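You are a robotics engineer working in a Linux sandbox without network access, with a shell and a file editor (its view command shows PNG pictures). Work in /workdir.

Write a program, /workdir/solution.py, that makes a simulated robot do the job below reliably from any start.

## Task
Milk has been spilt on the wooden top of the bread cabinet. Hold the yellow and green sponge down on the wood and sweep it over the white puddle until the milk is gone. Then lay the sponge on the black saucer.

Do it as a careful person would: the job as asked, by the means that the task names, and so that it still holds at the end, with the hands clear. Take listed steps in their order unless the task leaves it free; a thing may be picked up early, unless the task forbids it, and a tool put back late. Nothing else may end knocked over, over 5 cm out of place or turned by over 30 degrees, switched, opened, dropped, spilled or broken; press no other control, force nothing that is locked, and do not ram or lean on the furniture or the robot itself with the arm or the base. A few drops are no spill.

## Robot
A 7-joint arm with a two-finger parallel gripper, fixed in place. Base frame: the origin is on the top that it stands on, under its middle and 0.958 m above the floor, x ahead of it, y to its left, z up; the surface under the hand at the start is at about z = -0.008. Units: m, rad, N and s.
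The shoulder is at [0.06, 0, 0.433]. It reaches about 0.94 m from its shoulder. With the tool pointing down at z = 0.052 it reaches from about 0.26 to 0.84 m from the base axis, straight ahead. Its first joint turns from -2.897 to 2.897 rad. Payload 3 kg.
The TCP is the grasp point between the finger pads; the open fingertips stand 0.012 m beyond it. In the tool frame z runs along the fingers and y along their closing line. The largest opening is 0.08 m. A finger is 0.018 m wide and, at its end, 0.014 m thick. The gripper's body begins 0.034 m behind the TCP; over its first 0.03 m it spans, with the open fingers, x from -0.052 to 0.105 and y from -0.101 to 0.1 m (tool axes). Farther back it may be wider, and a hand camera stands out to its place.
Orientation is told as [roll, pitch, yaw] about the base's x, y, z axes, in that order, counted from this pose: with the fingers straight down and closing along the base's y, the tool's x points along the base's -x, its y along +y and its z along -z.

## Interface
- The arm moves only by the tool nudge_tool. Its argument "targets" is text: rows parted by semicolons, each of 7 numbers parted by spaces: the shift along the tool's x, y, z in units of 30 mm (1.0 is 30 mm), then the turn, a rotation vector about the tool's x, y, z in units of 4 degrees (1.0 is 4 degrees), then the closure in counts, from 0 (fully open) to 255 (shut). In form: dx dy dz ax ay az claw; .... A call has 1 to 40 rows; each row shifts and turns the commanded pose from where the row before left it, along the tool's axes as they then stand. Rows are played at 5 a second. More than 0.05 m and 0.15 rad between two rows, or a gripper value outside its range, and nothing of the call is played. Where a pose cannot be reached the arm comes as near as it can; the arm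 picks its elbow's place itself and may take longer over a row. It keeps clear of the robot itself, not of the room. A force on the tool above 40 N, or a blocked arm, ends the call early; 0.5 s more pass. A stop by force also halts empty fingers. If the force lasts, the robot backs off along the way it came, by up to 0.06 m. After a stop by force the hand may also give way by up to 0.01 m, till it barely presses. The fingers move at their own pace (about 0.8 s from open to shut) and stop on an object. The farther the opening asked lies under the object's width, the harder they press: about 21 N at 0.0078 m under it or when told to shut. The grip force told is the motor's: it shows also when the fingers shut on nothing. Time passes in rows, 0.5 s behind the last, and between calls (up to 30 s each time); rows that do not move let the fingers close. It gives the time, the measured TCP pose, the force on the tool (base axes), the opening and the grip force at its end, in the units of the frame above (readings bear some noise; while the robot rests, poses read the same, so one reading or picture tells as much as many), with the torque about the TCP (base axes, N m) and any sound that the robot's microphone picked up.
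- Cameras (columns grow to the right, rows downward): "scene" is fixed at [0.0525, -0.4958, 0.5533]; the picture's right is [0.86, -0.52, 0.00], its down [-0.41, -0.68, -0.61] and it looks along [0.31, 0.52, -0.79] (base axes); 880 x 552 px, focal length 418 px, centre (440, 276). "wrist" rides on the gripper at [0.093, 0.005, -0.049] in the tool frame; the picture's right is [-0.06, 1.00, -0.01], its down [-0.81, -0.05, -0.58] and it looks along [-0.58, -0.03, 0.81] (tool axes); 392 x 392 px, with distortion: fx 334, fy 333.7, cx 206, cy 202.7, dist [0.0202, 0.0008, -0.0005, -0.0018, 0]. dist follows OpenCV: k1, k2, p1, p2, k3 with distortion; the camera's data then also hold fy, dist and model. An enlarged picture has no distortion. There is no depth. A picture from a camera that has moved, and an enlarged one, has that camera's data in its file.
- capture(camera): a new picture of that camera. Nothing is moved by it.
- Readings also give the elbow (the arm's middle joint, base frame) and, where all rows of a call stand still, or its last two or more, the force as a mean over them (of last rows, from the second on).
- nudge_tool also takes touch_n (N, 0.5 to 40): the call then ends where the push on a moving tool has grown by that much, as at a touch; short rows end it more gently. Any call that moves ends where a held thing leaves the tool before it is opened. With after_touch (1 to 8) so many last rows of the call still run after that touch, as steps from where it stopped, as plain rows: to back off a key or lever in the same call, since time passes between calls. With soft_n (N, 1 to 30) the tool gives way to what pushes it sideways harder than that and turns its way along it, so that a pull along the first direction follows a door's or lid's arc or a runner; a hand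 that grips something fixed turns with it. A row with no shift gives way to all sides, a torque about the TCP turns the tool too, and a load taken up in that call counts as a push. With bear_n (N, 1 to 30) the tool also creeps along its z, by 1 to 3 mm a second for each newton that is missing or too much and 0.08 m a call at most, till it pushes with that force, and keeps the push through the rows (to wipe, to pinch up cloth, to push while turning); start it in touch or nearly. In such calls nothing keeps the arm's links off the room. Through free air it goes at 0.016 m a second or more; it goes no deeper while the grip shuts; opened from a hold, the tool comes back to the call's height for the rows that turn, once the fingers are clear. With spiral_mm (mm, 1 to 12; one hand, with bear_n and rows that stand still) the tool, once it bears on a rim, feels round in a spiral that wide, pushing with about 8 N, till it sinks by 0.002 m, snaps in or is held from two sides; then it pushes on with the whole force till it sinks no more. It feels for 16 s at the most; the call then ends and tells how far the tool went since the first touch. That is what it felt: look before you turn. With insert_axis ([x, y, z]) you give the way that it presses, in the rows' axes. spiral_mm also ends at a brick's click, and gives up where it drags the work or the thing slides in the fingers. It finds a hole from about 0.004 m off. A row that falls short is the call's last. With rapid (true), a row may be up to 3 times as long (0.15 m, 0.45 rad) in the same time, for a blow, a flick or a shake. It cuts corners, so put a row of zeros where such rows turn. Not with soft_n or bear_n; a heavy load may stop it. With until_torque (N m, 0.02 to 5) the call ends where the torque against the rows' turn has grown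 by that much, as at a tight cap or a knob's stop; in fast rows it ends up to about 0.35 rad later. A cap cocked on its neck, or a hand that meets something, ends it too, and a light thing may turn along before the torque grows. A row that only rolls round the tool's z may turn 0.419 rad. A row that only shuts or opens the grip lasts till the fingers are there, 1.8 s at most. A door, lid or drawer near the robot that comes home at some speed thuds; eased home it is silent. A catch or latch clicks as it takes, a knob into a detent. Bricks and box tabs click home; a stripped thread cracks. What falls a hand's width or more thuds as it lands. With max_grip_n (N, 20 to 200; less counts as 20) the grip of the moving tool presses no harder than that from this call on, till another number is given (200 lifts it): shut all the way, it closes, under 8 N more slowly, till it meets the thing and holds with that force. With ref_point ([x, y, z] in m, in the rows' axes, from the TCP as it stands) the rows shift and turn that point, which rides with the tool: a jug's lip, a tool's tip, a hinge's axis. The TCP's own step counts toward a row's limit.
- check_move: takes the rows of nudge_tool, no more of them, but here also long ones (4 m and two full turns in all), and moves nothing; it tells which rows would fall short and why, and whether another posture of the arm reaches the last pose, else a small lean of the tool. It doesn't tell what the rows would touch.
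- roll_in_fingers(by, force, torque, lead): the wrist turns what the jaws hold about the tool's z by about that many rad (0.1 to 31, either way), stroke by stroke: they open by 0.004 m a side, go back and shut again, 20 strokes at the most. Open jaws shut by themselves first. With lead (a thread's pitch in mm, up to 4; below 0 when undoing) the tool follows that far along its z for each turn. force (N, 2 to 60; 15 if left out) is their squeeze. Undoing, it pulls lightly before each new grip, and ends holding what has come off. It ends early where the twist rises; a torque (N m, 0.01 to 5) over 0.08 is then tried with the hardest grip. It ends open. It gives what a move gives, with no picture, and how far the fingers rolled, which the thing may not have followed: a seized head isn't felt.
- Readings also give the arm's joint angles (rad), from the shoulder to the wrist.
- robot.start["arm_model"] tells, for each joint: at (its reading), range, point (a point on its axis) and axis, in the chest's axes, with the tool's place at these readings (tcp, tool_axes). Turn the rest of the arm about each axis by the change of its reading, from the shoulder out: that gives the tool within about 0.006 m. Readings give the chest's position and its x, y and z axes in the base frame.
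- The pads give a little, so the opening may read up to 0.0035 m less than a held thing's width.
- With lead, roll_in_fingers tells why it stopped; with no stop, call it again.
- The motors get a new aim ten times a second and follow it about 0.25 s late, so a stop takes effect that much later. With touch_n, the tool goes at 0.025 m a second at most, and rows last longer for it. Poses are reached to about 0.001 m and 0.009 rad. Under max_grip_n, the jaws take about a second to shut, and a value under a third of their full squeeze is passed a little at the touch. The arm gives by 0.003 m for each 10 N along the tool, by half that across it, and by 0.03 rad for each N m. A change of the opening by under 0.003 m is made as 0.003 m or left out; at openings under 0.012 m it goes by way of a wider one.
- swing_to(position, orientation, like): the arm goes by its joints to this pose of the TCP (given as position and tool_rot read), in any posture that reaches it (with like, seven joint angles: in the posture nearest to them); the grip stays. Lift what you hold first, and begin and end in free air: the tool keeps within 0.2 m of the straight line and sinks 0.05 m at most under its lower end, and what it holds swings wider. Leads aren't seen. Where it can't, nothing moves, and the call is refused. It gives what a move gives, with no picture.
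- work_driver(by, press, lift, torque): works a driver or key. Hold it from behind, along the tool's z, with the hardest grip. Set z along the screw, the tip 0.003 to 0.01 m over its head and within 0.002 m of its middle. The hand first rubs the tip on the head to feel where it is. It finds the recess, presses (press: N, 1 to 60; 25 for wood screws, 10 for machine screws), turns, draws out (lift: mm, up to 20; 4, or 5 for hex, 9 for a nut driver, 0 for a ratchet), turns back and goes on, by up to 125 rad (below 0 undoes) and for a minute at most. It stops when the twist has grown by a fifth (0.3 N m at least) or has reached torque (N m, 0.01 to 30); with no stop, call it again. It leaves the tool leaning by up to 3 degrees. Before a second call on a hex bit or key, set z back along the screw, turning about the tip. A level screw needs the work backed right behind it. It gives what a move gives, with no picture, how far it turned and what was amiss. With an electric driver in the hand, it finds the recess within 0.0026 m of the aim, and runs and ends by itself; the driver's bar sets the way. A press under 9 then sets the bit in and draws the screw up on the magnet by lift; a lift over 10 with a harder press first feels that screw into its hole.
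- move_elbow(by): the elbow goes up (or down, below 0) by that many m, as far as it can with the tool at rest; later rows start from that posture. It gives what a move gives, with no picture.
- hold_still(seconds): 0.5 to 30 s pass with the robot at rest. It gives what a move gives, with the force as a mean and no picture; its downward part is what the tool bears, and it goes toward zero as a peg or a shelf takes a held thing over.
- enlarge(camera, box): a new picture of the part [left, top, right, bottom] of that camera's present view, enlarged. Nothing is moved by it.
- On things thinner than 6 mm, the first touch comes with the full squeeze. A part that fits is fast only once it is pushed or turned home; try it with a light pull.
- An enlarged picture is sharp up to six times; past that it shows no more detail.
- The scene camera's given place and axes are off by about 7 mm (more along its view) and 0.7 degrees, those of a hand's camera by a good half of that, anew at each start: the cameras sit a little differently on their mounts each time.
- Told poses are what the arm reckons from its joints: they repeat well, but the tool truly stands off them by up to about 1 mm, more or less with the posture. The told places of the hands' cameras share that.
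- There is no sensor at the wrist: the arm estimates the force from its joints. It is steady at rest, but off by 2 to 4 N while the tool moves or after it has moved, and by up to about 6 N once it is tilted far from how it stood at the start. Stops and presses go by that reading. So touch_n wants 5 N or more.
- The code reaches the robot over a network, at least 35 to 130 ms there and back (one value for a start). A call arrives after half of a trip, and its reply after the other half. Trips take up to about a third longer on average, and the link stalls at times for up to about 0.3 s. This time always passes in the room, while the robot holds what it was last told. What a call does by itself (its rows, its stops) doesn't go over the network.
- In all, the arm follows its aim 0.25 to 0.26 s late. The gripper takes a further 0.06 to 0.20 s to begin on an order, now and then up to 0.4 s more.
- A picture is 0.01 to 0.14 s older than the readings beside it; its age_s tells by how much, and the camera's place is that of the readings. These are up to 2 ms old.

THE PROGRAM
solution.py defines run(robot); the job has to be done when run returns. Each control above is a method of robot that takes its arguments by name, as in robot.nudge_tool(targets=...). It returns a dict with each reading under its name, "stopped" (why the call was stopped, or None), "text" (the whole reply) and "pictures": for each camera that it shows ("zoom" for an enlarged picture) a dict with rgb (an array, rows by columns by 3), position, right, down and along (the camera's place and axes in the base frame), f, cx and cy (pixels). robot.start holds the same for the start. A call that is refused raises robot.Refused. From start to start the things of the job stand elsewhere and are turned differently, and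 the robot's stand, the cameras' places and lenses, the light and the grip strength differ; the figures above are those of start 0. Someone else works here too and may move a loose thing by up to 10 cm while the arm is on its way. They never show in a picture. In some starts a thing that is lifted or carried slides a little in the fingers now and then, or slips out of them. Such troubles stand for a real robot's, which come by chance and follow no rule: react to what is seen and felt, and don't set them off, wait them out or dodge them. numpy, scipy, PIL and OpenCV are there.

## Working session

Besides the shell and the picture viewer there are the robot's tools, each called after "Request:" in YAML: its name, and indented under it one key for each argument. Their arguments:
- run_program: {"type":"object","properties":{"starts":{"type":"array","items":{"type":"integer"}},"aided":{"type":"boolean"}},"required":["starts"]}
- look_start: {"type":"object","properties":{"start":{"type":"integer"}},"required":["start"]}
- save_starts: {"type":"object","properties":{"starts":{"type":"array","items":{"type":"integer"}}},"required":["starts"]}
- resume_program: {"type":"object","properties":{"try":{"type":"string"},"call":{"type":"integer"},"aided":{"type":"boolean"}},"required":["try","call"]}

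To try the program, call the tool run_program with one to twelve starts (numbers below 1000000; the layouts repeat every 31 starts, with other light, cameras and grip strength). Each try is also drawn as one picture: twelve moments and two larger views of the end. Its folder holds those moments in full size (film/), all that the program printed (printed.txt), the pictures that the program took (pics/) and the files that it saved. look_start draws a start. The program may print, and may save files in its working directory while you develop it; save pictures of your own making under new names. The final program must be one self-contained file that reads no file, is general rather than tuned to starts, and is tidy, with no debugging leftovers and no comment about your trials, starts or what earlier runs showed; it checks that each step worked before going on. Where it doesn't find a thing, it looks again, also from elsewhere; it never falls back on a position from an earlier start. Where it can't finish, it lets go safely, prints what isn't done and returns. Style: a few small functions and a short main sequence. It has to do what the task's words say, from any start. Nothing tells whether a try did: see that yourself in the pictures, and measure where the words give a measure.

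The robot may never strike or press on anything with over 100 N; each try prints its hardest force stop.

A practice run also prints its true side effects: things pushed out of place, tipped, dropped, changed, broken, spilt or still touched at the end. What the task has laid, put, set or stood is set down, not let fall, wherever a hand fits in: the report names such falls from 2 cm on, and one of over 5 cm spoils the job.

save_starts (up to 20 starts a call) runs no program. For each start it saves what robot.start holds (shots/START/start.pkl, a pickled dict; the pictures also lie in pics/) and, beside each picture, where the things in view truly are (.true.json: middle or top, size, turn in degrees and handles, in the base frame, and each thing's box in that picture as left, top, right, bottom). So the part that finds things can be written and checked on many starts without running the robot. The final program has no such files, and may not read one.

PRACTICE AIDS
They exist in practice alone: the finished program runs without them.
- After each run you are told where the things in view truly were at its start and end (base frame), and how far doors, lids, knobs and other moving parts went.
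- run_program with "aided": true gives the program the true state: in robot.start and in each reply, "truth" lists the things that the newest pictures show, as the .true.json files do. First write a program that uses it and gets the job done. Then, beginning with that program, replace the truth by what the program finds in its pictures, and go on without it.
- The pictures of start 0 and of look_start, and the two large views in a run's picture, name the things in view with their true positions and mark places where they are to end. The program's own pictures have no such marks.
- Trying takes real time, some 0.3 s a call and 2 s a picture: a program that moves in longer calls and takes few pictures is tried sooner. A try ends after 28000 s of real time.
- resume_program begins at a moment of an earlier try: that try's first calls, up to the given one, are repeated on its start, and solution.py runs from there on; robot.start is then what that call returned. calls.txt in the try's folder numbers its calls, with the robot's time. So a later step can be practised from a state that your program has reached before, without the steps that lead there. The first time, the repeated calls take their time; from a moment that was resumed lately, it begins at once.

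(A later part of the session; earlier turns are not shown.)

```bash
cd /workdir && wc -l dev/p*.py && cat dev/p0_head.py dev/p1_vision.py
```

```text
   67 dev/p0_head.py
  217 dev/p1_vision.py
  297 dev/p2_plan.py
  275 dev/p3_task.py
   20 dev/plate.py
  876 total
"""Wipe the spilt milk off the cabinet with the sponge, then lay the sponge on the saucer."""
import contextlib
import itertools

import cv2
import numpy as np
from scipy import ndimage, signal
from scipy.spatial import cKDTree
from scipy.spatial.transform import Rotation

# The things (m).
SPONGE_LENGTH, SPONGE_WIDTH, SPONGE_HEIGHT = 0.09, 0.06, 0.032
SAUCER_RADIUS, SAUCER_HEIGHT = 0.072, 0.021
CLUTTER_HEIGHT = 0.08
WALL_GAP = 0.02

# The robot (m, rad).
SHOULDER = np.array([0.06, 0.0, 0.433])
UPPER_ARM, FOREARM = 0.3266, 0.3928
UPPER_ARM_CRANK, FOREARM_CRANK = 0.255, 0.212
WRIST_BACK, WRIST_ASIDE = 0.207, 0.088
PLATE = np.array([[-0.2, -0.13, 0.07], [0.145, 0.21, 0.1]])
POLE = np.array([-0.16, 0.165])
FOOT_RADIUS = 0.115
FINGERTIP, OPEN = 0.012, 0.08
SPIN_RANGE = (-1.95, 3.52)
DOWN = np.diag([-1.0, 1.0, -1.0])

# The way of working (m, N). Heights are those of the TCP over the wood.
GRIP_GAP = 0.034
GRIP_HEIGHT = 0.023
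HOVER = 0.06
WIPE_FORCE = 5


class Dropped(Exception):
    """The sponge has slipped out of the fingers."""


class Unfinished(Exception):
    """A step of the job could not be done."""


def grid(*axes):
    return np.array(list(itertools.product(*axes)), float)


def heading(angle):
    return np.stack([np.cos(angle), np.sin(angle)], -1)


def frame(angle):
    return heading(angle + np.array([0, np.pi / 2]))


def length(vectors):
    return np.linalg.norm(vectors, axis=-1)


def wrap(angle, period=2 * np.pi):
    return (angle + period / 2) % period - period / 2


def tool_pose(reading):
    return np.array(reading["position"]), Rotation.from_euler("xyz", reading["tool_rot"]).as_matrix() @ DOWN


# ---------------------------------------------------------------- seeing

def robot_balls(reading):
    """Balls (centre, radius) that cover the robot as it stands."""
    tcp, axes = tool_pose(reading)
    roll, elbow = reading["joint angles"][6], np.array(reading["elbow"])

    def hand(*point):
        return tcp + axes @ point

    wrist = hand(WRIST_ASIDE * np.cos(roll), -WRIST_ASIDE * np.sin(roll), -WRIST_BACK)
    links = [([0.03, 0, 0.15], SHOULDER, 0.095), (SHOULDER, elbow, 0.1), (elbow, wrist, 0.1),
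             (wrist, hand(0, 0, -0.24), 0.07), (hand(0, 0, -0.24), hand(0, 0, -0.12), 0.06),
             (hand(0, -0.07, -0.06), hand(0, 0.07, -0.06), 0.043),
             (hand(0, -0.07, -0.11), hand(0, 0.07, -0.1), 0.052),
             (hand(0.03, 0, -0.1), hand(0.095, 0, -0.055), 0.028),
             (hand(0, -0.05, 0), hand(0, 0.05, 0), 0.02), ([*POLE, 0.1], [*POLE, 0.8], 0.045)]
    return [(centre, radius) for a, b, radius in links for centre in np.linspace(a, b, 10)]


class Picture:
    """A camera picture, with each pixel's ray and what the robot leaves free of it."""

    def __init__(self, camera, reading, on_hand, horizon=np.inf):
        self.on_hand = on_hand
        self.eye = np.array(camera["position"])
        self.axes = np.array([camera["right"], camera["down"], camera["along"]])
        self.lens = np.array([[camera["f"], 0, camera["cx"]],
                              [0, camera.get("fy") or camera["f"], camera["cy"]], [0, 0, 1]])
        rgb = camera["rgb"]
        if camera.get("dist") is not None:
            maps = cv2.initUndistortRectifyMap(self.lens, np.array(camera["dist"], float), None, self.lens,
                                               rgb.shape[1::-1], cv2.CV_32FC1)
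            rgb = cv2.remap(rgb, *maps, cv2.INTER_LINEAR, borderMode=cv2.BORDER_REPLICATE)
        logs = np.log(cv2.GaussianBlur(rgb.astype(np.float32), (0, 0), 0.7) + 8)
        self.red, self.green, self.blue = cv2.split(logs)
        self.warmth = self.red - self.blue
        rows, columns = np.indices(rgb.shape[:2])
        rays = np.dstack([columns, rows, np.ones_like(rows)]) @ np.linalg.inv(self.lens).T @ self.axes
        self.rays = (rays / length(rays)[..., None]).astype(np.float32)
        self.free = ~self.robot_pixels(reading) & (rows < camera["cy"] + camera["f"] * horizon)
        near = self.free & (length(self.on_plane(0) - SHOULDER[:2]) < 0.7)
        brown = near & (self.warmth > 0.3) & (self.blue < np.log(95)) & (self.red > self.green - 0.05)
        self.wood_warmth, self.wood_blue = 0.6, np.log(55)
        if brown.sum() > 200:
            self.wood_warmth, self.wood_blue = np.median(self.warmth[brown]), np.median(self.blue[brown])
        self.grey = self.warmth < 0.6 * self.wood_warmth
        self.wood = ~self.grey & (self.blue < self.wood_blue + 0.6)
        self.black = self.grey & (self.blue < self.wood_blue + 1.1)
        self.greenness = np.minimum(self.green - self.red, 1.5 * (self.green - self.blue))

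    def robot_pixels(self, reading):
        with np.errstate(divide="ignore", invalid="ignore"):
            reach = (PLATE - self.eye)[:, None, None] / self.rays
        hidden = np.maximum(reach.min(0).max(-1), 0) < reach.max(0).min(-1)
        balls = robot_balls(reading)
        if self.on_hand:
            tcp, axes = tool_pose(reading)
            aside = reading["finger_gap"] / 2 + 0.012
            balls = [(tcp + axes @ point, 0.017) for point in grid([0], [-aside, aside], [-0.015, 0.004])]
        for centre, radius in balls:
            offset = (centre - self.eye).astype(np.float32)
            hidden |= self.rays @ offset > np.sqrt(max(offset @ offset - radius ** 2, 0))
        return hidden

    def on_plane(self, z, pixels=Ellipsis):
        """Where the pixels' rays meet the level z."""
        rays = self.rays[pixels]
        return self.eye[:2] + rays[..., :2] * (z - self.eye[2]) / np.minimum(rays[..., 2:], -1e-3)

    def project(self, places, z):
        seen = (np.insert(places, 2, z, axis=-1) - self.eye) @ self.axes.T @ self.lens.T
        return np.where(seen[..., 2:] > 0.01, seen[..., :2] / np.maximum(seen[..., 2:], 0.01), -9)

    def at(self, layer, places, z):
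        """A layer's values where it shows these places; zero outside the picture."""
        return ndimage.map_coordinates(layer, self.project(places, z).T[::-1], order=0)

    def shows(self, mask, places, z):
        """Whether some of the places are in view, and nearly all of those lie in the mask."""
        free = self.at(self.free, places, z)
        return free.sum() >= 3 and self.at(mask, places, z)[free].mean() > 0.9

    def from_above(self, z, cell, *layers):
        """The level z as a map: each cell's place, whether it is in view, and the layers there."""
        ticks = np.arange(-0.85, 0.85, cell)
        places = np.dstack(np.meshgrid(ticks[ticks > -0.45], ticks)) + SHOULDER[:2]
        pixels = self.project(places, z).astype(np.float32)
        free, *maps = (cv2.remap(layer.astype(np.float32), pixels, None, cv2.INTER_LINEAR)
                       for layer in (self.free, *layers))
        return (places, free > 0.99, *maps)


def grow(mask, pixels):
    """The mask made wider by so many pixels, or narrower below 0."""
    brush = cv2.getStructuringElement(cv2.MORPH_ELLIPSE, (2 * abs(pixels) + 1,) * 2)
    return (cv2.dilate if pixels > 0 else cv2.erode)(mask.astype(np.uint8), brush, borderValue=0) > 0


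def blobs(mask, least):
    _, labels, stats, _ = cv2.connectedComponentsWithStats(mask.astype(np.uint8), connectivity=4)
    return (labels == i for i in np.flatnonzero(stats[:, cv2.CC_STAT_AREA] >= least) if i)


def slope(layer):
    """The layer's gradient per pixel, as complex numbers."""
    return (cv2.Sobel(layer, cv2.CV_32F, 1, 0) + 1j * cv2.Sobel(layer, cv2.CV_32F, 0, 1)) / 8


def find_sponge(picture, table, rough=False):
    """(x, y, direction of the long side) of the green face, or None. For a rough place a part of it will do."""
    cut = ~grow(picture.free, -2) & (not rough)
    best, least = None, 0.055 if rough else 0.016
    for level in (0.1, 0.17, 0.25, 0.35):
        for blob in blobs(grow(grow((picture.greenness > level) & picture.free, -1), 1), 80):
            outline = cv2.convexHull(picture.on_plane(table + SPONGE_HEIGHT - 0.004, blob).astype(np.float32) * 1000)
            centre, sides, angle = cv2.minAreaRect(outline)
            misfit = np.hypot(max(sides) / 1000 - SPONGE_LENGTH, min(sides) / 1000 - SPONGE_WIDTH)
            centre = np.array(centre) / 1000
            oblong = rough or cv2.contourArea(outline) > 0.8 * sides[0] * sides[1]
            if misfit < least and oblong and not cut[blob].any() and length(centre - SHOULDER[:2]) < 0.8:
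                best, least = np.array([*centre, np.radians(angle + 90 * (sides[0] < sides[1]))]), misfit
    return best


def find_saucer(picture, table, rough=False, cell=0.002):
    """(x, y) of a dark, colourless disc with a round rim of the saucer's size, or None."""
    places, seen, black, wood, red, warmth, greenness = picture.from_above(
        table + SAUCER_HEIGHT, cell, picture.black, picture.wood, picture.red, picture.warmth, picture.greenness)
    sponge = grow(grow(greenness > 0.25, -4), 12)
    black, seen = np.maximum(black, grow(sponge, 12)), grow(seen, -2)
    ticks = np.arange(-50, 51) * cell
    spoke = ticks[None] + 1j * ticks[:, None]
    beyond = np.abs(spoke) - SAUCER_RADIUS
    disc, rim, around = beyond < -0.006, np.abs(beyond) < 0.003, np.abs(beyond - 0.016) < 0.008

    def mean(layer, shape, where=seen):
        total, share = (signal.fftconvolve(a, b / np.abs(b).sum(), "same").real
                        for a, b in ((layer * where, shape), (1.0 * where, np.abs(shape))))
        return total / np.maximum(share, 0.45)

    edges = slope(red) ** 2 + slope(warmth) ** 2
    roundness = mean(edges / (np.abs(edges) + 0.03 ** 2), rim * np.exp(-2j * np.angle(spoke)), seen & ~sponge)
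    score = roundness * mean(black, disc) ** 2 * np.minimum(2.5 * mean(wood, around), 1)
    score[(length(places - SHOULDER[:2]) > 0.8) | (length(places) < FOOT_RADIUS + 0.045)] = 0
    best = np.unravel_index(score.argmax(), score.shape)
    DBG['saucer'] = (score[best], places[best], roundness[best], mean(black, disc)[best], mean(wood, around)[best])  #DBG
    return places[best] if score[best] > (0.3 if rough else 0.45) else None


def find_puddle(picture, table, rough=False):
    """Points of an even, pale, sharply edged patch on the wood, or None. Glare has no such edge."""
    steep = np.abs(slope(picture.blue))
    edged = grow(steep > 0.07, 4)
    even = picture.free & picture.grey & (picture.blue > picture.wood_blue + 0.55) & (steep < 0.035)
    best, most = None, 0.55 if rough else 0.9
    for blob in blobs(grow(grow(even, -1), 1), 60):
        whole = grow(blob, 3)
        points = picture.on_plane(table, whole)
        sides = cv2.minAreaRect(points.astype(np.float32))[1]
        compact = whole.sum() > 0.72 * cv2.contourArea(cv2.convexHull(np.argwhere(whole)))
        sized = 0.05 < max(sides) < min(0.19, (3 if rough else 1.8) * min(sides))
        if not (compact and sized) or length(points.mean(0) - SHOULDER[:2]) > 0.78:
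            continue
        border, around = whole & ~grow(blob, 2), grow(blob, 9) & ~grow(blob, 5)
        score = (edged & grow(picture.free, -2))[border].mean()
        on_wood = (picture.warmth[around] > np.median(picture.warmth[blob]) + 0.2).mean()
        DBG.setdefault('puddle', []).append((points.mean(0), score, on_wood, picture.blue[blob].std()))  #DBG
        if score > most and on_wood > 0.5 and picture.blue[blob].std() < 0.09:
            best, most = points[::len(points) // 1500 + 1], score
    return best


def find_wall_foot(picture, table, inside, cell=0.004):
    """Points of the straight, shaded line where the wood meets a pale wall beyond the inside places."""
    pale = picture.grey & (picture.blue > picture.wood_blue + 0.25)
    places, seen, wood, pale, light = picture.from_above(table, cell, picture.wood, pale, picture.green)
    wood = grow(grow((wood > 0.5) & seen, -3), 3)
    pale = (pale > 0.5) & seen
    cells = np.argwhere(wood & ~grow(wood, -1) & grow(seen, -2))
    points = places[tuple(cells.T)]
    best, most = np.empty((0, 2)), 0.1 / cell
    for normal in heading(np.radians(np.arange(0, 360, 1.5))):
        def at(layer, offset):
            return ndimage.map_coordinates(layer, (cells + normal[::-1] * offset / cell).T, order=0)

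        out = points @ normal
        fitting = at(wood, -0.03) & at(pale, 0.06) & ~at(wood, 0.03) & ~at(wood, 0.15)
        fitting &= at(light, 0.01) < at(light, 0.05) - 0.12
        fitting &= (out > max(0.22, (inside @ normal).max() + 0.02)) & (out < 0.75)
        if fitting.sum() > most:
            votes = (np.abs(out[fitting, None] - out[fitting]) < 0.006).sum(1)
            distance = out[fitting][votes.argmax()]
            line = points[fitting & (np.abs(out - distance) < 0.006)]
            behind = places[wood][places[wood] @ normal > distance + 0.02]
            score = len(line) - (length(behind - line.mean(0)) < 0.3).sum() / 20
            if score > most:
                best, most = line, score
    return best


def find_clutter(picture, table):
    """Points of dark, busy structure, such as a basket, which the wood's straight grain lacks."""
    usual = cv2.medianBlur((picture.red * 45).astype(np.uint8), 31) / 45
    busy = cv2.cornerMinEigenVal(picture.red, 11) > 0.004
    return picture.on_plane(table + 0.015, busy & (picture.red < usual - 0.2) & grow(picture.free, -8) & ~grow(
        grow(picture.grey, -2), 6))


def looks_clean(picture, table, places):
    """Which of the places are in plain view and have no sharply edged white at or near them."""
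    pale = picture.grey & (picture.blue > picture.wood_blue + 0.5)
    white = grow(pale & grow(np.abs(slope(picture.blue)) > 0.09, 4), -1) & picture.free
    plain = grow(picture.free & (picture.blue < picture.wood_blue + 1.0), -4)
    return picture.at(plain, places, table) & (cKDTree(picture.on_plane(table, white)).query(places)[0] > 0.012)
```

```bash
cd /workdir && cat dev/p2_plan.py
```

```text
# ---------------------------------------------------------------- planning
# A stance is (azimuth, radius, z, spin, lean): the TCP's place about the shoulder's axis, the hand's
# turn about its fingers (0: camera toward the robot) and its lean away from the robot.

STANCE_SCALE = np.array([0.4, 1, 1, 0.12, 0.25])


def stance_at(place, z, yaw, lean=0.0):
    """The stance with the TCP over a place and the camera facing along yaw. All may be arrays."""
    out = np.asarray(place) - SHOULDER[:2]
    azimuth = np.arctan2(out[..., 1], out[..., 0])
    spin = wrap(yaw - azimuth - np.mean(SPIN_RANGE)) + np.mean(SPIN_RANGE)
    return np.stack(np.broadcast_arrays(azimuth, length(out), z, spin, lean), -1)


def poses(stances):
    """TCP positions and tool axes of an (n, 5) array of stances."""
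    azimuth, radius, z, spin, lean = stances.T
    axes = Rotation.from_euler("ZYZ", np.c_[azimuth, lean, spin]).as_matrix() @ DOWN
    return np.c_[SHOULDER[:2] + radius[:, None] * heading(azimuth), z], axes


HAND_BALLS = np.vstack([grid([-0.032, 0.012], np.linspace(-0.081, 0.081, 5), [-0.054, -0.1], [0.02]),
                        [[0.09, 0, -0.056, 0.022]], grid([0], [0], [-0.13, -0.19, -0.245], [0.048])])


def arm_shape(stances):
    """Elbow, wrist and the forearm's direction in the arm's upright plane, as radius + i z from the shoulder."""
    _, radius, z, _, lean = stances.T
    wrist = radius + 1j * (z - SHOULDER[2]) + (1j * WRIST_BACK - WRIST_ASIDE) * np.exp(-1j * lean)
    span = np.clip(np.abs(wrist), 0.1, 0.719)
    at_shoulder = np.arccos((UPPER_ARM ** 2 + span ** 2 - FOREARM ** 2) / (2 * UPPER_ARM * span))
    elbow = UPPER_ARM * np.exp(1j * (np.angle(wrist) + at_shoulder))
    return elbow, wrist, np.exp(1j * (np.angle(elbow - wrist) - FOREARM_CRANK))


def upright_joints(stance):
    """The joint angles that hold a stance with elbow and wrist in the arm's upright plane."""
    elbow, _, forearm = arm_shape(stance)
    shoulder, tilt = np.pi / 2 - np.angle(elbow) - UPPER_ARM_CRANK, np.angle(forearm / 1j)
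    return np.array([stance[0], shoulder, 0, np.pi - shoulder - tilt, 0, tilt + stance[4], -stance[3]])


def arm_balls(stances):
    """Centres and radii of balls that cover hand, wrist and forearm, and how far the joints are in range."""
    azimuth, _, _, spin, lean = stances.T
    elbow, wrist, forearm = arm_shape(stances)
    span, wrist_bend = np.abs(wrist), np.angle(forearm / 1j) + lean
    in_range = np.min([span - 0.22, 0.7 - span, 0.2 * (wrist_bend + 0.55),
                       0.2 * (spin - SPIN_RANGE[0]), 0.2 * (SPIN_RANGE[1] - spin)], 0)
    links = [(wrist, 0), (wrist, 0.078), (wrist + 0.22 * forearm, 0), (wrist + 0.31 * forearm, 0),
             (elbow, -0.06), (elbow, 0.06)]
    arm = [SHOULDER + np.c_[point.real[:, None] * heading(azimuth) + aside * heading(azimuth + np.pi / 2), point.imag]
           for point, aside in links]
    tcp, axes = poses(stances)
    hand = tcp[:, None] + HAND_BALLS[:, :3] @ axes.transpose(0, 2, 1)
    return np.hstack([hand, np.stack(arm, 1)]), np.r_[HAND_BALLS[:, 3], [0.056] * len(links)], in_range


class Room:
    """What is known of the surroundings, and how much room a stance has in them."""

    def __init__(self):
        self.table = 0.0
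        self.sponge = self.saucer = self.puddle = None
        self.walls = []
        self.clutter = np.empty((0, 2))

    def note_wall(self, picture, inside):
        foot = find_wall_foot(picture, self.table, inside)
        if len(foot):
            middle = foot.mean(0)
            normal = np.linalg.svd(foot - middle, full_matrices=False)[2][1]
            doubt = 0.002 + 0.03 * length(np.r_[middle, 0] - picture.eye)
            self.walls.append((len(foot), normal * np.sign(normal @ middle), middle, doubt))

    def note_clutter(self, picture):
        cells = np.unique(np.round(find_clutter(picture, self.table), 2), axis=0)
        cells = cells[np.abs(length(cells - SHOULDER[:2]) - 0.65) < 0.27]
        for thing, radius in ((self.sponge, 0.08), (self.saucer, 0.11)):
            if thing is not None:
                cells = cells[length(cells - thing[:2]) > radius]
        crowded = cKDTree(cells).query_ball_point(cells, 0.05, return_length=True) >= 12
        self.clutter = np.unique(np.vstack([self.clutter, cells[crowded]]), axis=0)

    def wall(self):
        """Normal and safe distance of the wall: its direction by the longest sighting, its place by the surest."""
        normal = max(self.walls, key=lambda wall: wall[0])[1]
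        _, _, middle, doubt = min((wall for wall in self.walls if wall[1] @ normal > 0.99), key=lambda wall: wall[3])
        return normal, middle @ normal + WALL_GAP - doubt

    def clearance(self, stances):
        """Spare room to the wall, the top and the robot itself, and spare room to loose clutter."""
        flat = stances.reshape(-1, 5)
        centres, radii, in_range = arm_balls(flat)
        outside = np.abs(centres - PLATE.mean(0)) - np.ptp(PLATE, axis=0) / 2
        column = length(centres[..., :2] - SHOULDER[:2]) - np.interp(centres[..., 2], [0.17, 0.24], [0.09, 0.068])
        gaps = [length(np.maximum(outside, 0)) + np.minimum(outside.max(-1), 0) - 0.003,
                np.maximum(column, centres[..., 2] - 0.52), length(centres[..., :2] - POLE) - 0.045,
                centres[..., 2] - self.table - 0.005]
        if self.walls:
            normal, distance = self.wall()
            gaps.append(distance - centres[..., :2] @ normal)
        firm = np.minimum((np.min(gaps, 0) - radii).min(1), in_range)
        loose = np.ones(len(flat))
        low = flat[:, 2] < CLUTTER_HEIGHT + 0.06
        if len(self.clutter) and low.any():
            centres = np.hstack([centres[low, :21:2], poses(flat[low])[0][:, None] + [0, 0, 0.03]])
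            aside = cKDTree(self.clutter).query(centres[..., :2], distance_upper_bound=0.12)[0]
            gap = np.maximum(np.minimum(aside, 0.12), centres[..., 2] - self.table - CLUTTER_HEIGHT)
            loose[low] = (gap - np.r_[radii[:21:2], 0.052]).min(1)
        return firm.reshape(stances.shape[:-1]), loose.reshape(stances.shape[:-1])

    def ranked(self, options, costs, count=10):
        """Some unlike options, each a series of stances, that have room; the cheapest and roomiest come first."""
        if not len(options):
            return []
        firm, loose = (room.min(1) for room in self.clearance(options))
        costs = costs + 40 * np.maximum(0.02 - firm, 0) + 40 * np.maximum(0.03 - loose, 0)
        left = (firm > 0) & (np.abs(np.diff(options[..., 3])) < 1).all(1)
        chosen = []
        while left.any() and len(chosen) < count:
            chosen.append(options[left][costs[left].argmin()])
            left &= length((options - chosen[-1]) * STANCE_SCALE).max(1) > 0.003 * len(chosen)
        return chosen

    def route(self, start, goal, random):
        """A short, clear path of stances, bent by two waypoints, or None."""
        low = [-2.8, 0.2, self.table + 0.07, SPIN_RANGE[0], -0.1]
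        high = [2.8, max(0.5, start[1], goal[1]), 0.32, SPIN_RANGE[1], 0.5]
        bends = np.linspace(start, goal, 4)[1:3]
        for spread in (0, 1, 1, 0.6, 0.4, 0.25, 0.15):
            noise = random.normal(size=(150 if spread else 1, 2, 5)) * [0.4, 0.07, 0.06, 1.0, 0.15] * spread
            noise[0] = 0
            first, second = np.clip(bends + noise, low, high).transpose(1, 0, 2)
            paths = np.hstack([np.linspace(a, b, 16, axis=1) for a, b in ((start, first), (first, second), (second, goal))])
            steps = length(np.diff(paths, axis=1) * STANCE_SCALE)
            firm, loose = self.clearance(paths)
            cramped = (np.maximum(0.015 - firm, 0) / 0.007) ** 2 + (np.maximum(0.02 - loose, 0) / 0.015) ** 2
            best = ((steps * (1 + cramped[:, 1:])).sum(1) + 0.03 * cramped.max(1)).argmin()
            bends = np.array([first[best], second[best]])
            if not cramped[best].any():
                break
        allowed = np.minimum(firm[best, 0] + 0.1 * np.r_[0, steps[best].cumsum()], 0) - 0.004
        print('   route', start, goal, 'firm %.3f %.3f %.3f loose %.3f' % (firm[best, 0], firm[best].min(), firm[best, -1], loose[best].min()), (firm[best] > allowed).all())  #DBG
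        return paths[best] if (firm[best] > allowed).all() else None


# ---------------------------------------------------------------- moving

class Arm:
    """The robot, moved by stances."""

    def __init__(self, robot):
        self.robot, self.now = robot, robot.start
        self.room = Room()
        self.gap = OPEN
        self.overhang = 0.0  # how far the held sponge's middle lies beyond the TCP, away from the camera
        self.random = np.random.default_rng(0)
        tcp, axes = tool_pose(self.now)
        camera = self.now["pictures"]["wrist"]
        self.eye = (camera["position"] - tcp) @ axes
        self.eye_axes = np.array([camera["right"], camera["down"], camera["along"]]) @ axes
        self.picture_top = -camera["cy"] / camera["f"]
        self.inside = np.array([self.now["pictures"]["scene"]["position"][:2], tcp[:2]])

    @property
    def stance(self):
        tcp, axes = tool_pose(self.now)
        azimuth = stance_at(tcp[:2], 0, 0)[0]
        turn = Rotation.from_euler("z", -azimuth).as_matrix() @ axes @ DOWN
        return stance_at(tcp[:2], tcp[2], azimuth + np.arctan2(*turn[1, :2]), np.arctan2(turn[0, 2], turn[2, 2]))

    @property
    def height(self):
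        return self.now["position"][2] - self.room.table

    @property
    def holding(self):
        return self.gap < OPEN and self.now["grip_force"] > 2.5

    @property
    def horizon(self):
        """Where the held sponge begins in the wrist picture, in focal lengths below its centre."""
        edge = self.eye_axes @ ([SPONGE_LENGTH / 2 + 0.003 - self.overhang, 0, GRIP_HEIGHT] - self.eye)
        return edge[1] / edge[2] if self.holding else np.inf

    def look(self, name):
        camera = self.robot.capture(camera=name)["pictures"][name]
        return Picture(camera, self.now, True, self.horizon) if name == "wrist" else Picture(camera, self.now, False)

    def rows(self, path, step):
        """Rows that lead from the present pose through the path's stances, each about a step long."""
        path = np.vstack([self.stance, path])
        change = np.abs(np.diff(path, axis=0))
        shift = length(np.c_[change[:, 0] * np.maximum(path[1:, 1], path[:-1, 1]), change[:, 1:3]])
        turn = np.hypot(np.maximum(np.abs(np.diff(path[:, 0] + path[:, 3])), change[:, 3]), change[:, 4])
        progress = np.r_[0, (np.maximum(shift, turn / 3.2) / step + 1e-9).cumsum()]
        ticks = np.linspace(0, progress[-1], int(progress[-1]) + 2)
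        tcp, axes = poses(np.array([np.interp(ticks, progress, column) for column in path.T]).T)
        tcp[0], axes[0] = tool_pose(self.now)
        shifts = np.einsum("ni,nij->nj", np.diff(tcp, axis=0), axes[:-1]) / 0.03
        turns = Rotation.from_matrix(axes[:-1].transpose(0, 2, 1) @ axes[1:]).as_rotvec(degrees=True) / 4
        claw = 255 * (1 - self.gap / OPEN)
        rows = []
        for row in np.c_[shifts, turns]:
            parts = int(max(length(row[:3]) / 1.6, length(row[3:]) / 2.1)) + 1
            rows += [" ".join(f"{value:.4f}" for value in (*row / parts, claw))] * parts
        return rows

    def follow(self, path, step=0.035, **feel):
        """Move through the stances; True if nothing stopped the arm or held it short."""
        rows = self.rows(path, step)
        for first in range(0, len(rows), 40):
            self.now = self.robot.nudge_tool(targets="; ".join(rows[first:first + 40]), **feel)
            n = self.now; print('  t%.0f' % n['clock'], len(rows), feel, self.stance, 'F', n['ft_force'], 'g', n['finger_gap'], n['grip_force'], 'q', np.round(n['joint angles'], 1), (n['stopped'] or '')[:60], [l for l in n['text'].split('\n') if 'out of reach' in l])  #DBG
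            if self.now["stopped"] or "out of reach" in self.now["text"]:
                return False
        return True

    def can_follow(self, path):
        step = 0.035
        while len(rows := self.rows(path, step)) > 40:
            step *= 1.2
        text = self.robot.check_move(targets="; ".join(rows))["text"]
        if "fall short" in text: print('   check', len(rows), text[-170:])  #DBG
        return "fall short" not in text

    def straighten(self):
        """Bring a wrist that has wandered back into the upright plane, for which the paths are planned."""
        joints = upright_joints(self.stance)
        if np.abs(joints - self.now["joint angles"])[[4, 6]].max() > 0.25:
            with contextlib.suppress(self.robot.Refused):
                self.now = self.robot.swing_to(position=self.now["position"], orientation=self.now["tool_rot"],
                                               like=joints.tolist())
            print('   straighten t%.0f' % self.now['clock'], joints, self.now['joint angles'], self.now['stopped'])  #DBG

    def travel(self, path):
        """Follow a path through free air, in legs of limited spin; True on arrival."""
        step, feel = 0.025 if self.holding else 0.035, {} if self.room.walls else {"touch_n": 12}
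        spun = np.r_[0, np.abs(np.diff(path[:, 3])).cumsum()]
        cuts = np.linspace(0, spun[-1], int(spun[-1] / 1.2) + 2)[1:-1]
        for leg in np.split(path, np.searchsorted(spun, cuts)):
            self.straighten()
            if not self.follow(leg, step, **feel):
                return False
        return True

    def approach(self, options, costs):
        """Travel to the first stance of the best option that can be done whole; gives that option or None."""
        was_holding = self.holding
        for option in self.room.ranked(options, costs):
            path = self.room.route(self.stance, option[0], self.random)
            arrived = path is not None and self.can_follow(np.vstack([path, option])) and self.travel(path)
            if was_holding and not self.holding:
                raise Dropped
            if arrived:
                return option
        print('   no approach', len(options), len(self.room.ranked(options, costs)))  #DBG
        return None

    def rise_to(self, height, step=0.015, **feel):
        stance = self.stance
        stance[2] = self.room.table + height
        return self.follow(stance, step, **feel)

    def set_gap(self, gap):
        self.gap = gap
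        self.now = self.robot.nudge_tool(targets="; ".join([f"0 0 0 0 0 0 {255 * (1 - gap / OPEN):.1f}"] * 3))
        self.now = self.robot.hold_still(seconds=0.5)
        print('  gap', gap, self.now['finger_gap'], self.now['grip_force'], self.now['ft_force'])  #DBG

    def view(self, place, distance, shunned=(), spin=None):
        """A wrist picture of a place from about that distance and spin, and away from the shunned viewpoints."""
        count, spin = 2000, self.stance[3] if spin is None else spin
        yaw, lean = self.random.uniform(-np.pi, np.pi, count), self.random.uniform(-0.3, 0.5, count).clip(0)
        miss = self.random.normal(size=(count, 3)) * [0.07, 0.05, 0.2]
        row = (self.picture_top + self.horizon) / 2 + 0.4 * miss[:, 1] if self.holding else miss[:, 1]
        sight = np.c_[miss[:, 0], row, np.ones(count)] @ self.eye_axes
        seen_at = self.eye + sight * distance * np.exp(miss[:, 2:])
        tcp = target = np.r_[place, self.room.table + 0.01]
        for _ in range(4):
            axes = poses(stance_at(tcp[..., :2], tcp[..., 2], yaw, lean))[1]
            tcp = target - np.einsum("nij,nj->ni", axes, seen_at)
        stances = stance_at(tcp[:, :2], tcp[:, 2], yaw, lean)
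        costs = length(miss * [3, 4, 2]) + lean + 0.4 * np.abs(stances[:, 3] - spin)
        costs += 10 * np.maximum(stances[:, 1] - 0.48, 0)
        for eye in shunned:
            costs += 3 * np.maximum(1 - length(tcp + axes @ self.eye - eye) / (0.7 * distance), 0)
        high = tcp[:, 2] > self.room.table + 0.065
        self.approach(stances[high, None], costs[high])
        picture = self.look("wrist")
        self.room.note_wall(picture, self.inside)
        if self.room.walls: print('   wall', *self.room.wall(), len(self.room.walls))  #DBG
        return picture
```

```bash
cd /workdir && cat dev/p3_task.py; cat dev/build.sh dev/ed.py dev/sum.py dev/sheet.py
```

```text
# ---------------------------------------------------------------- the job

WIPING, LAYING = "wiping up the milk", "laying the sponge on the saucer"
FINDERS = {"sponge": find_sponge, "saucer": find_saucer, "puddle": find_puddle}


def middle(thing):
    return thing.mean(0) if thing.ndim == 2 else thing[:2]


def glance(arm):
    """Note the wall and the things' rough places from the pictures of the start."""
    room = arm.room
    for name in ("scene", "wrist"):
        picture = Picture(arm.now["pictures"][name], arm.now, name == "wrist")
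        room.note_wall(picture, arm.inside)
        for thing, find in FINDERS.items():
            if getattr(room, thing) is None:
                setattr(room, thing, find(picture, room.table, rough=True))


def hints(arm, name):
    """Places where a thing may lie: its last one, then what both cameras show as the hand looks round."""
    room, find = arm.room, FINDERS[name]
    last = getattr(room, name)
    azimuths = np.radians([0, -30, -60, -90, 30, 60, 90, 120, -120])
    spots = [SHOULDER[:2] + radius * heading(azimuth) for radius in (0.36, 0.55) for azimuth in azimuths]
    if room.walls:
        normal, distance = room.wall()
        spots = [spot for spot in spots if spot @ normal < distance]
    if last is not None:
        yield last
        spots.insert(0, middle(last))
    for spot in spots:
        yield find(arm.look("scene"), room.table, rough=True)
        yield find(arm.view(spot, 0.3 if arm.holding else 0.38), room.table, rough=True)


def locate(arm, name, distance):
    """Find a thing, measure it with the wrist camera from that distance and give the picture."""
    room, find, failed = arm.room, FINDERS[name], []
    for hint in hints(arm, name):
        for _ in range(3):
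            eyes = [eye for place, eye in failed if hint is not None and length(place - middle(hint)) < 0.03]
            if hint is None or len(eyes) >= 4:
                break
            picture = arm.view(middle(hint), distance, eyes)
            found = find(picture, room.table)
            print('locate', name, middle(hint), '->', None if found is None else (middle(found) if name == 'puddle' else found), np.hstack(DBG['saucer']) if name == 'saucer' else '')  #DBG
            if found is not None:
                setattr(room, name, found)
                return picture
            failed.append((middle(hint), picture.eye))
            hint = find(picture, room.table, rough=True)
    raise Unfinished(f"the {name} was not found")


def grasps(room, sponge):
    """Ways down to a sponge, with the fingers across its width, and their costs.

    The fingers go a little to the camera's side of the middle, so that the sponge hides less of its view.
    """
    flip, twist, slide, lean = grid([0, np.pi], [0, -0.08, 0.08], [0, 0.006, 0.012], [0, 0.06, 0.12]).T
    yaw = sponge[2] + flip + twist
    place = sponge[:2] - slide[:, None] * heading(yaw)
    options = np.stack([stance_at(place, room.table + height, yaw, lean) for height in (HOVER, 0.035, FINGERTIP)], 1)
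    costs = 4 * np.abs(twist) + 40 * np.abs(slide - 0.006) + 5 * lean
    across = 0.048 * heading(yaw + np.pi / 2)
    free = np.minimum(length(place + across - room.saucer), length(place - across - room.saucer)) > SAUCER_RADIUS + 0.01
    free |= length(sponge[:2] - room.saucer) < SAUCER_RADIUS + 0.02
    return options[free], costs[free]


def drag_sponge(arm):
    """Slide and turn the sponge with two fingertips to where the hand has room to take it."""
    room = arm.room
    start, direction = room.sponge[:2], room.sponge[2]
    inward = np.arctan2(*(middle(room.puddle) - start)[::-1])
    shifts = [[0, 0], *grid([0.03, 0.05], [-1.1, -0.55, 0, 0.55, 1.1]), *grid([0.08, 0.11, 0.15], [-0.35, 0, 0.35])]
    share = np.linspace(0, 1, 6)
    options, costs = [], []
    for (far, bearing), turn in itertools.product(shifts, np.linspace(-1.2, 1.2, 9)):
        way = heading(inward + bearing)
        track = start + share[:, None] * far * way
        to_saucer = length(track - room.saucer)
        taking, _ = grasps(room, np.r_[track[-1], direction + turn])
        if to_saucer.min() < min(to_saucer[0], SAUCER_RADIUS + 0.06) or not len(taking):
            continue
        spare = room.clearance(taking)[0].min(1).max()
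        press = track - (0.009 * way if far else 0)
        for flip, twist, lean in grid([-np.pi / 2, np.pi / 2], [0, -0.4, 0.4, -0.8, 0.8], [0, 0.15, 0.3, 0.4, 0.6, 0.8]):
            yaw = direction + flip + twist + share * turn
            stances = stance_at(press, room.table + SPONGE_HEIGHT + 0.006, yaw, lean)
            options.append(np.vstack([stances[0] + [0, 0, 0.027, 0, 0], stances]))
            costs.append(5 * far + 0.6 * abs(turn) + 0.6 * abs(twist) + lean + 150 * max(0.02 - spare, 0))
    path = arm.approach(np.array(options), np.array(costs)) if options else None
    if path is None:
        raise Unfinished("the hand has no room at the sponge")
    print('drag', path[1], path[-1])  #DBG
    arm.set_gap(0.03)
    if not arm.rise_to(0.024, 0.003, touch_n=9):
        path[:, 2] = arm.now["position"][2]
        arm.follow(path[1:], 0.008)
    arm.rise_to(HOVER + 0.01)
    arm.set_gap(OPEN)
    moved = poses(path[[1, -1]])[0][:, :2]
    room.sponge = np.r_[start + moved[1] - moved[0], direction + np.sum((path[-1] - path[1])[[0, 3]])]


def hover_over_sponge(arm):
    """Line the open hand up over the sponge, correcting by the wrist picture; False if it isn't under it."""
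    room = arm.room
    for _ in range(3):
        options, costs = grasps(room, room.sponge)
        if arm.approach(options, costs + 0.2 * np.abs(options[:, 0, 3] - arm.stance[3])) is None:
            drag_sponge(arm)
            return False
        picture = arm.look("wrist")
        found = find_sponge(picture, room.table)
        print('hover', found)  #DBG
        if found is None:
            face = room.sponge[:2] + grid([-0.025, 0, 0.025], [-0.02, 0, 0.02]) @ frame(room.sponge[2])
            return picture.shows(picture.greenness > 0.1, face, room.table + SPONGE_HEIGHT - 0.004)
        change, room.sponge = found - room.sponge, found
        if length(change[:2]) < 0.004 and abs(wrap(change[2], np.pi)) < 0.06:
            return True
    return False


def pick_up_sponge(arm):
    """Straddle the sponge, feel for the wood with the fingertips and grip just above it."""
    room = arm.room
    for _ in range(8):
        if arm.height < HOVER - 0.005:
            arm.rise_to(HOVER)
        if arm.gap < OPEN:
            arm.set_gap(OPEN)
        locate(arm, "sponge", 0.19)
        if not hover_over_sponge(arm):
            continue
        arm.rise_to(-0.008, 0.003, touch_n=6)
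        print('touch', arm.height, arm.now['wrist_torque'])  #DBG
        if abs(arm.height - FINGERTIP) > 0.016:
            continue
        tcp, axes = tool_pose(arm.now)
        arm.overhang = (tcp[:2] - room.sponge[:2]) @ axes[:2, 0] + FINGERTIP - arm.height
        room.table = tcp[2] - FINGERTIP
        arm.rise_to(GRIP_HEIGHT)
        arm.set_gap(GRIP_GAP)
        arm.rise_to(HOVER)
        print('overhang', arm.overhang, arm.horizon)  #DBG
        if arm.holding:
            return
    raise Unfinished("the sponge could not be picked up")


def sweeps(arm, milk, yaw, lean, shift):
    """Lanes, side by side, along which the sponge's long edge passes over all the milk and back."""
    local = milk @ frame(yaw).T
    centre, half = (local.max(0) + local.min(0)) / 2, np.ptp(local, axis=0) / 2
    aside, stroke = max(half[0] - 0.025, 0.01), max(half[1] + 0.003, 0.04)
    corners = grid([0, -aside, aside], [-stroke, 0, stroke, 0, -stroke]) + [shift - arm.overhang, 0]
    return stance_at((centre + corners) @ frame(yaw), arm.room.table + GRIP_HEIGHT, yaw, lean)


def wipe(arm, milk):
    """Hold the sponge down on the wood and sweep it over the milk."""
    ways = grid(np.radians(np.arange(0, 360, 10)), [0, 0.05, 0.1, 0.15], [0, -0.015, 0.015])
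    options = np.array([sweeps(arm, milk, *way) for way in ways])
    spin = options[:, 0, 3]
    costs = 0.2 * np.abs(spin) + 0.15 * np.abs(spin - arm.stance[3]) + np.abs(ways) @ [0, 10, 80]
    track = poses(options.reshape(-1, 5))[0].reshape(len(ways), -1, 3)[..., :2]
    costs += 40 * np.maximum(SAUCER_RADIUS + 0.06 - length(track - arm.room.saucer).min(1), 0)
    path = arm.approach(np.hstack([options[:, :1] + [0, 0, HOVER - GRIP_HEIGHT, 0, 0], options]), costs)
    if path is None:
        raise Unfinished("the hand has no room at the milk")
    print('wipe', path[1], np.array([c.min() for c in arm.room.clearance(path)]))  #DBG
    arm.rise_to(GRIP_HEIGHT + 0.012)
    arm.rise_to(0.008, 0.003, touch_n=5)
    for lane in np.split(path[1:], 3) * 2:
        lane[:, 2] = arm.now["position"][2]
        if not (arm.holding and arm.follow(lane, 0.012, bear_n=WIPE_FORCE)):
            break
    arm.rise_to(HOVER)
    if not arm.holding:
        raise Dropped


def milk_left(arm):
    """The puddle's places that look clean from none of a few viewpoints; glare shifts between them."""
    doubtful, eyes = arm.room.puddle, []
    while len(doubtful) and len(eyes) < 4:
        picture = arm.view(middle(doubtful), 0.23, eyes)
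        doubtful = doubtful[~looks_clean(picture, arm.room.table, doubtful)]
        eyes.append(picture.eye)
        print('doubtful', len(doubtful))  #DBG
    return doubtful


def carry_over(arm, centre):
    """Bring the held sponge over a place, as level and as near to it as there is room for; True on arrival."""
    offsets = np.vstack([[0, 0], grid([0.008, 0.016], np.radians(np.arange(0, 360, 45)))])
    yaw, lean, index = grid(np.radians(np.arange(0, 360, 15)), np.linspace(0, 0.42, 7), range(len(offsets))).T
    off, bearing = offsets[index.astype(int)].T
    place = centre + off[:, None] * heading(bearing) - arm.overhang * heading(yaw)
    options = np.stack([stance_at(place, arm.room.table + height, yaw, lean)
                        for height in (HOVER + 0.03 * lean, 0.028 + 0.025 * lean)], 1)
    return arm.approach(options, 4 * lean + 50 * off + 0.2 * np.abs(options[:, 0, 3] - arm.stance[3])) is not None


def let_go(arm):
    """Lower the sponge until it rests, open the hand and lift it away."""
    arm.rise_to(FINGERTIP + 0.004, 0.003, touch_n=5)
    arm.set_gap(OPEN)
    arm.rise_to(HOVER + 0.01)


def lay_on_saucer(arm):
    """Lay the held sponge on the saucer; True if it is then seen lying there."""
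    room = arm.room
    locate(arm, "saucer", 0.24)
    if not carry_over(arm, room.saucer):
        raise Unfinished("the hand has no room at the saucer")
    picture = arm.look("wrist")
    found = find_saucer(picture, room.table, rough=True)
    dish = room.saucer + 0.045 * heading(np.radians(np.arange(0, 360, 10)))
    print('over', found, DBG['saucer'][0], picture.shows(picture.grey, dish, room.table + 0.012))  #DBG
    if not (picture.shows(picture.grey, dish, room.table + 0.012) if found is None else length(found - room.saucer) < 0.015):
        print('moved')  #DBG
        return False
    let_go(arm)
    picture = locate(arm, "saucer", 0.22)
    room.sponge = find_sponge(picture, room.table + 0.011, rough=True)
    print('laid', room.sponge, room.saucer)  #DBG
    return room.sponge is not None and length(room.sponge[:2] - room.saucer) < 0.028


def do_job(arm, to_do):
    """Work through the steps, striking each off once it is seen to be done."""
    room = arm.room
    glance(arm)
    room.note_clutter(locate(arm, "puddle", 0.36))
    print('clutter', len(arm.room.clutter), cKDTree(arm.room.clutter).query(middle(arm.room.puddle))[0])  #DBG
    locate(arm, "saucer", 0.28)
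    milk, wipes = room.puddle, 0
    for _ in range(16):
        try:
            if not arm.holding:
                pick_up_sponge(arm)
            if len(milk) and wipes < 5:
                wipe(arm, milk)
                milk, wipes = milk_left(arm), wipes + 1
                if not len(milk):
                    to_do.remove(WIPING)
            elif lay_on_saucer(arm):
                to_do.remove(LAYING)
                return
        except Dropped:
            print('dropped', arm.now['position'])  #DBG
            room.sponge = np.r_[arm.now["position"][:2], 0]


def run(robot):
    np.set_printoptions(precision=3, suppress=True, linewidth=200)  #DBG
    arm, to_do = Arm(robot), [WIPING, LAYING]
    try:
        do_job(arm, to_do)
    except (Unfinished, robot.Refused) as trouble:
        print(f"Stopped: {trouble}.")
    with contextlib.suppress(Dropped, robot.Refused):
        if arm.holding:
            if not carry_over(arm, arm.room.saucer):
                carry_over(arm, middle(arm.room.puddle))
            let_go(arm)
    print(f"Not done: {' and '.join(to_do)}." if to_do else "Done: the milk is gone and the sponge lies on the saucer.")
cd /workdir; (cat dev/p0_head.py; echo "DBG = {}  #DBG"; cat dev/p1_vision.py dev/p2_plan.py dev/p3_task.py; cat <<'F'
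import builtins as _b  #DBG
def print(*a):  #DBG
    with open('log.txt', 'a') as f: _b.print(*a, file=f)  #DBG
    if str(a[0]).startswith(('Stopped', 'Not done')): _b.print(*a)  #DBG
F
) > dev/full.py
if [ "$1" = final ]; then grep -v '#DBG' dev/full.py > solution.py; else cp dev/full.py solution.py; fi
python3 -m py_compile solution.py
def edit(path,*pairs):
    s=open(path).read()
    for a,b in pairs:
        if isinstance(a,tuple):
            i=s.index(a[0]);j=s.index(a[1],i+1) if a[1] else len(s);s=s[:i]+b+s[j:]
        else:
            assert s.count(a)==1,(s.count(a),a);s=s.replace(a,b)
    open(path,'w').write(s)
import sys,glob,re
run=sys.argv[1] if len(sys.argv)>1 else sorted(glob.glob('runs/*'))[-1].split('/')[1][:3]
for d in sorted(glob.glob(f'runs/{run}_*'),key=lambda s:int(s.split('start')[1])):
    try: L=open(d+'/log.txt').read().split('\n')
    except OSError: continue
    out=[]
    for l in L:
        w=l.split()
        if not w: continue
        n=re.findall(r'-?\d+\.?\d*',l)
        if w[0]=='locate': out.append(w[1][:2]+('!' if 'None' in l else '')+('(%.2f)'%float(n[-6]) if w[1]=='saucer' else ''))
        elif w[0]=='hover': out.append('h'+('!' if 'None' in l else ''))
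        elif w[0]=='touch': out.append('T%.0f'%(1000*float(n[0])))
        elif w[0]=='overhang': out.append('o%.0f'%(1000*float(w[1])))
        elif w[0]=='wipe': out.append('W(l%s f%s c%s)'%(n[4],n[5],n[6]))
        elif w[0]=='doubtful': out.append('d'+n[0])
        elif w[0] in('drag','dropped','regrip','topple','moved','slid'): out.append(w[0].upper())
        elif w[0]=='check': out.append('chk')
        elif w[0]=='no': out.append('NOAP')
        elif w[0]=='route' and 'False' in l: out.append('nr')
        elif 'out of reach' in l: out.append('OOR')
        elif 'left the tool' in l: out.append('LEFT')
        elif 'passed its' in l or 'block' in l: out.append('FORCE')
    print(d.split('start')[1],' '.join(out))
import sys,glob,cv2,numpy as np,os
# usage: sheet.py height width files...
h=int(sys.argv[1]);W=int(sys.argv[2]);rows=[[]];w=0
for f in sys.argv[3:]:
    im=cv2.imread(f); im=cv2.resize(im,(int(im.shape[1]*h/im.shape[0]),h),interpolation=cv2.INTER_AREA)
    parts=f.split('/'); lab=(parts[1].split('start')[-1]+':' if parts[0]=='runs' else '')+os.path.basename(f)[:-4]
    cv2.putText(im,lab,(3,14),0,0.45,(0,0,255),1)
    if w+im.shape[1]>W: rows.append([]);w=0
    rows[-1].append(im);w+=im.shape[1]
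rows=[np.hstack(r) for r in rows];W=max(r.shape[1] for r in rows)
cv2.imwrite('dev/t.png',np.vstack([np.pad(r,((0,0),(0,W-r.shape[1]),(0,0))) for r in rows]))
```

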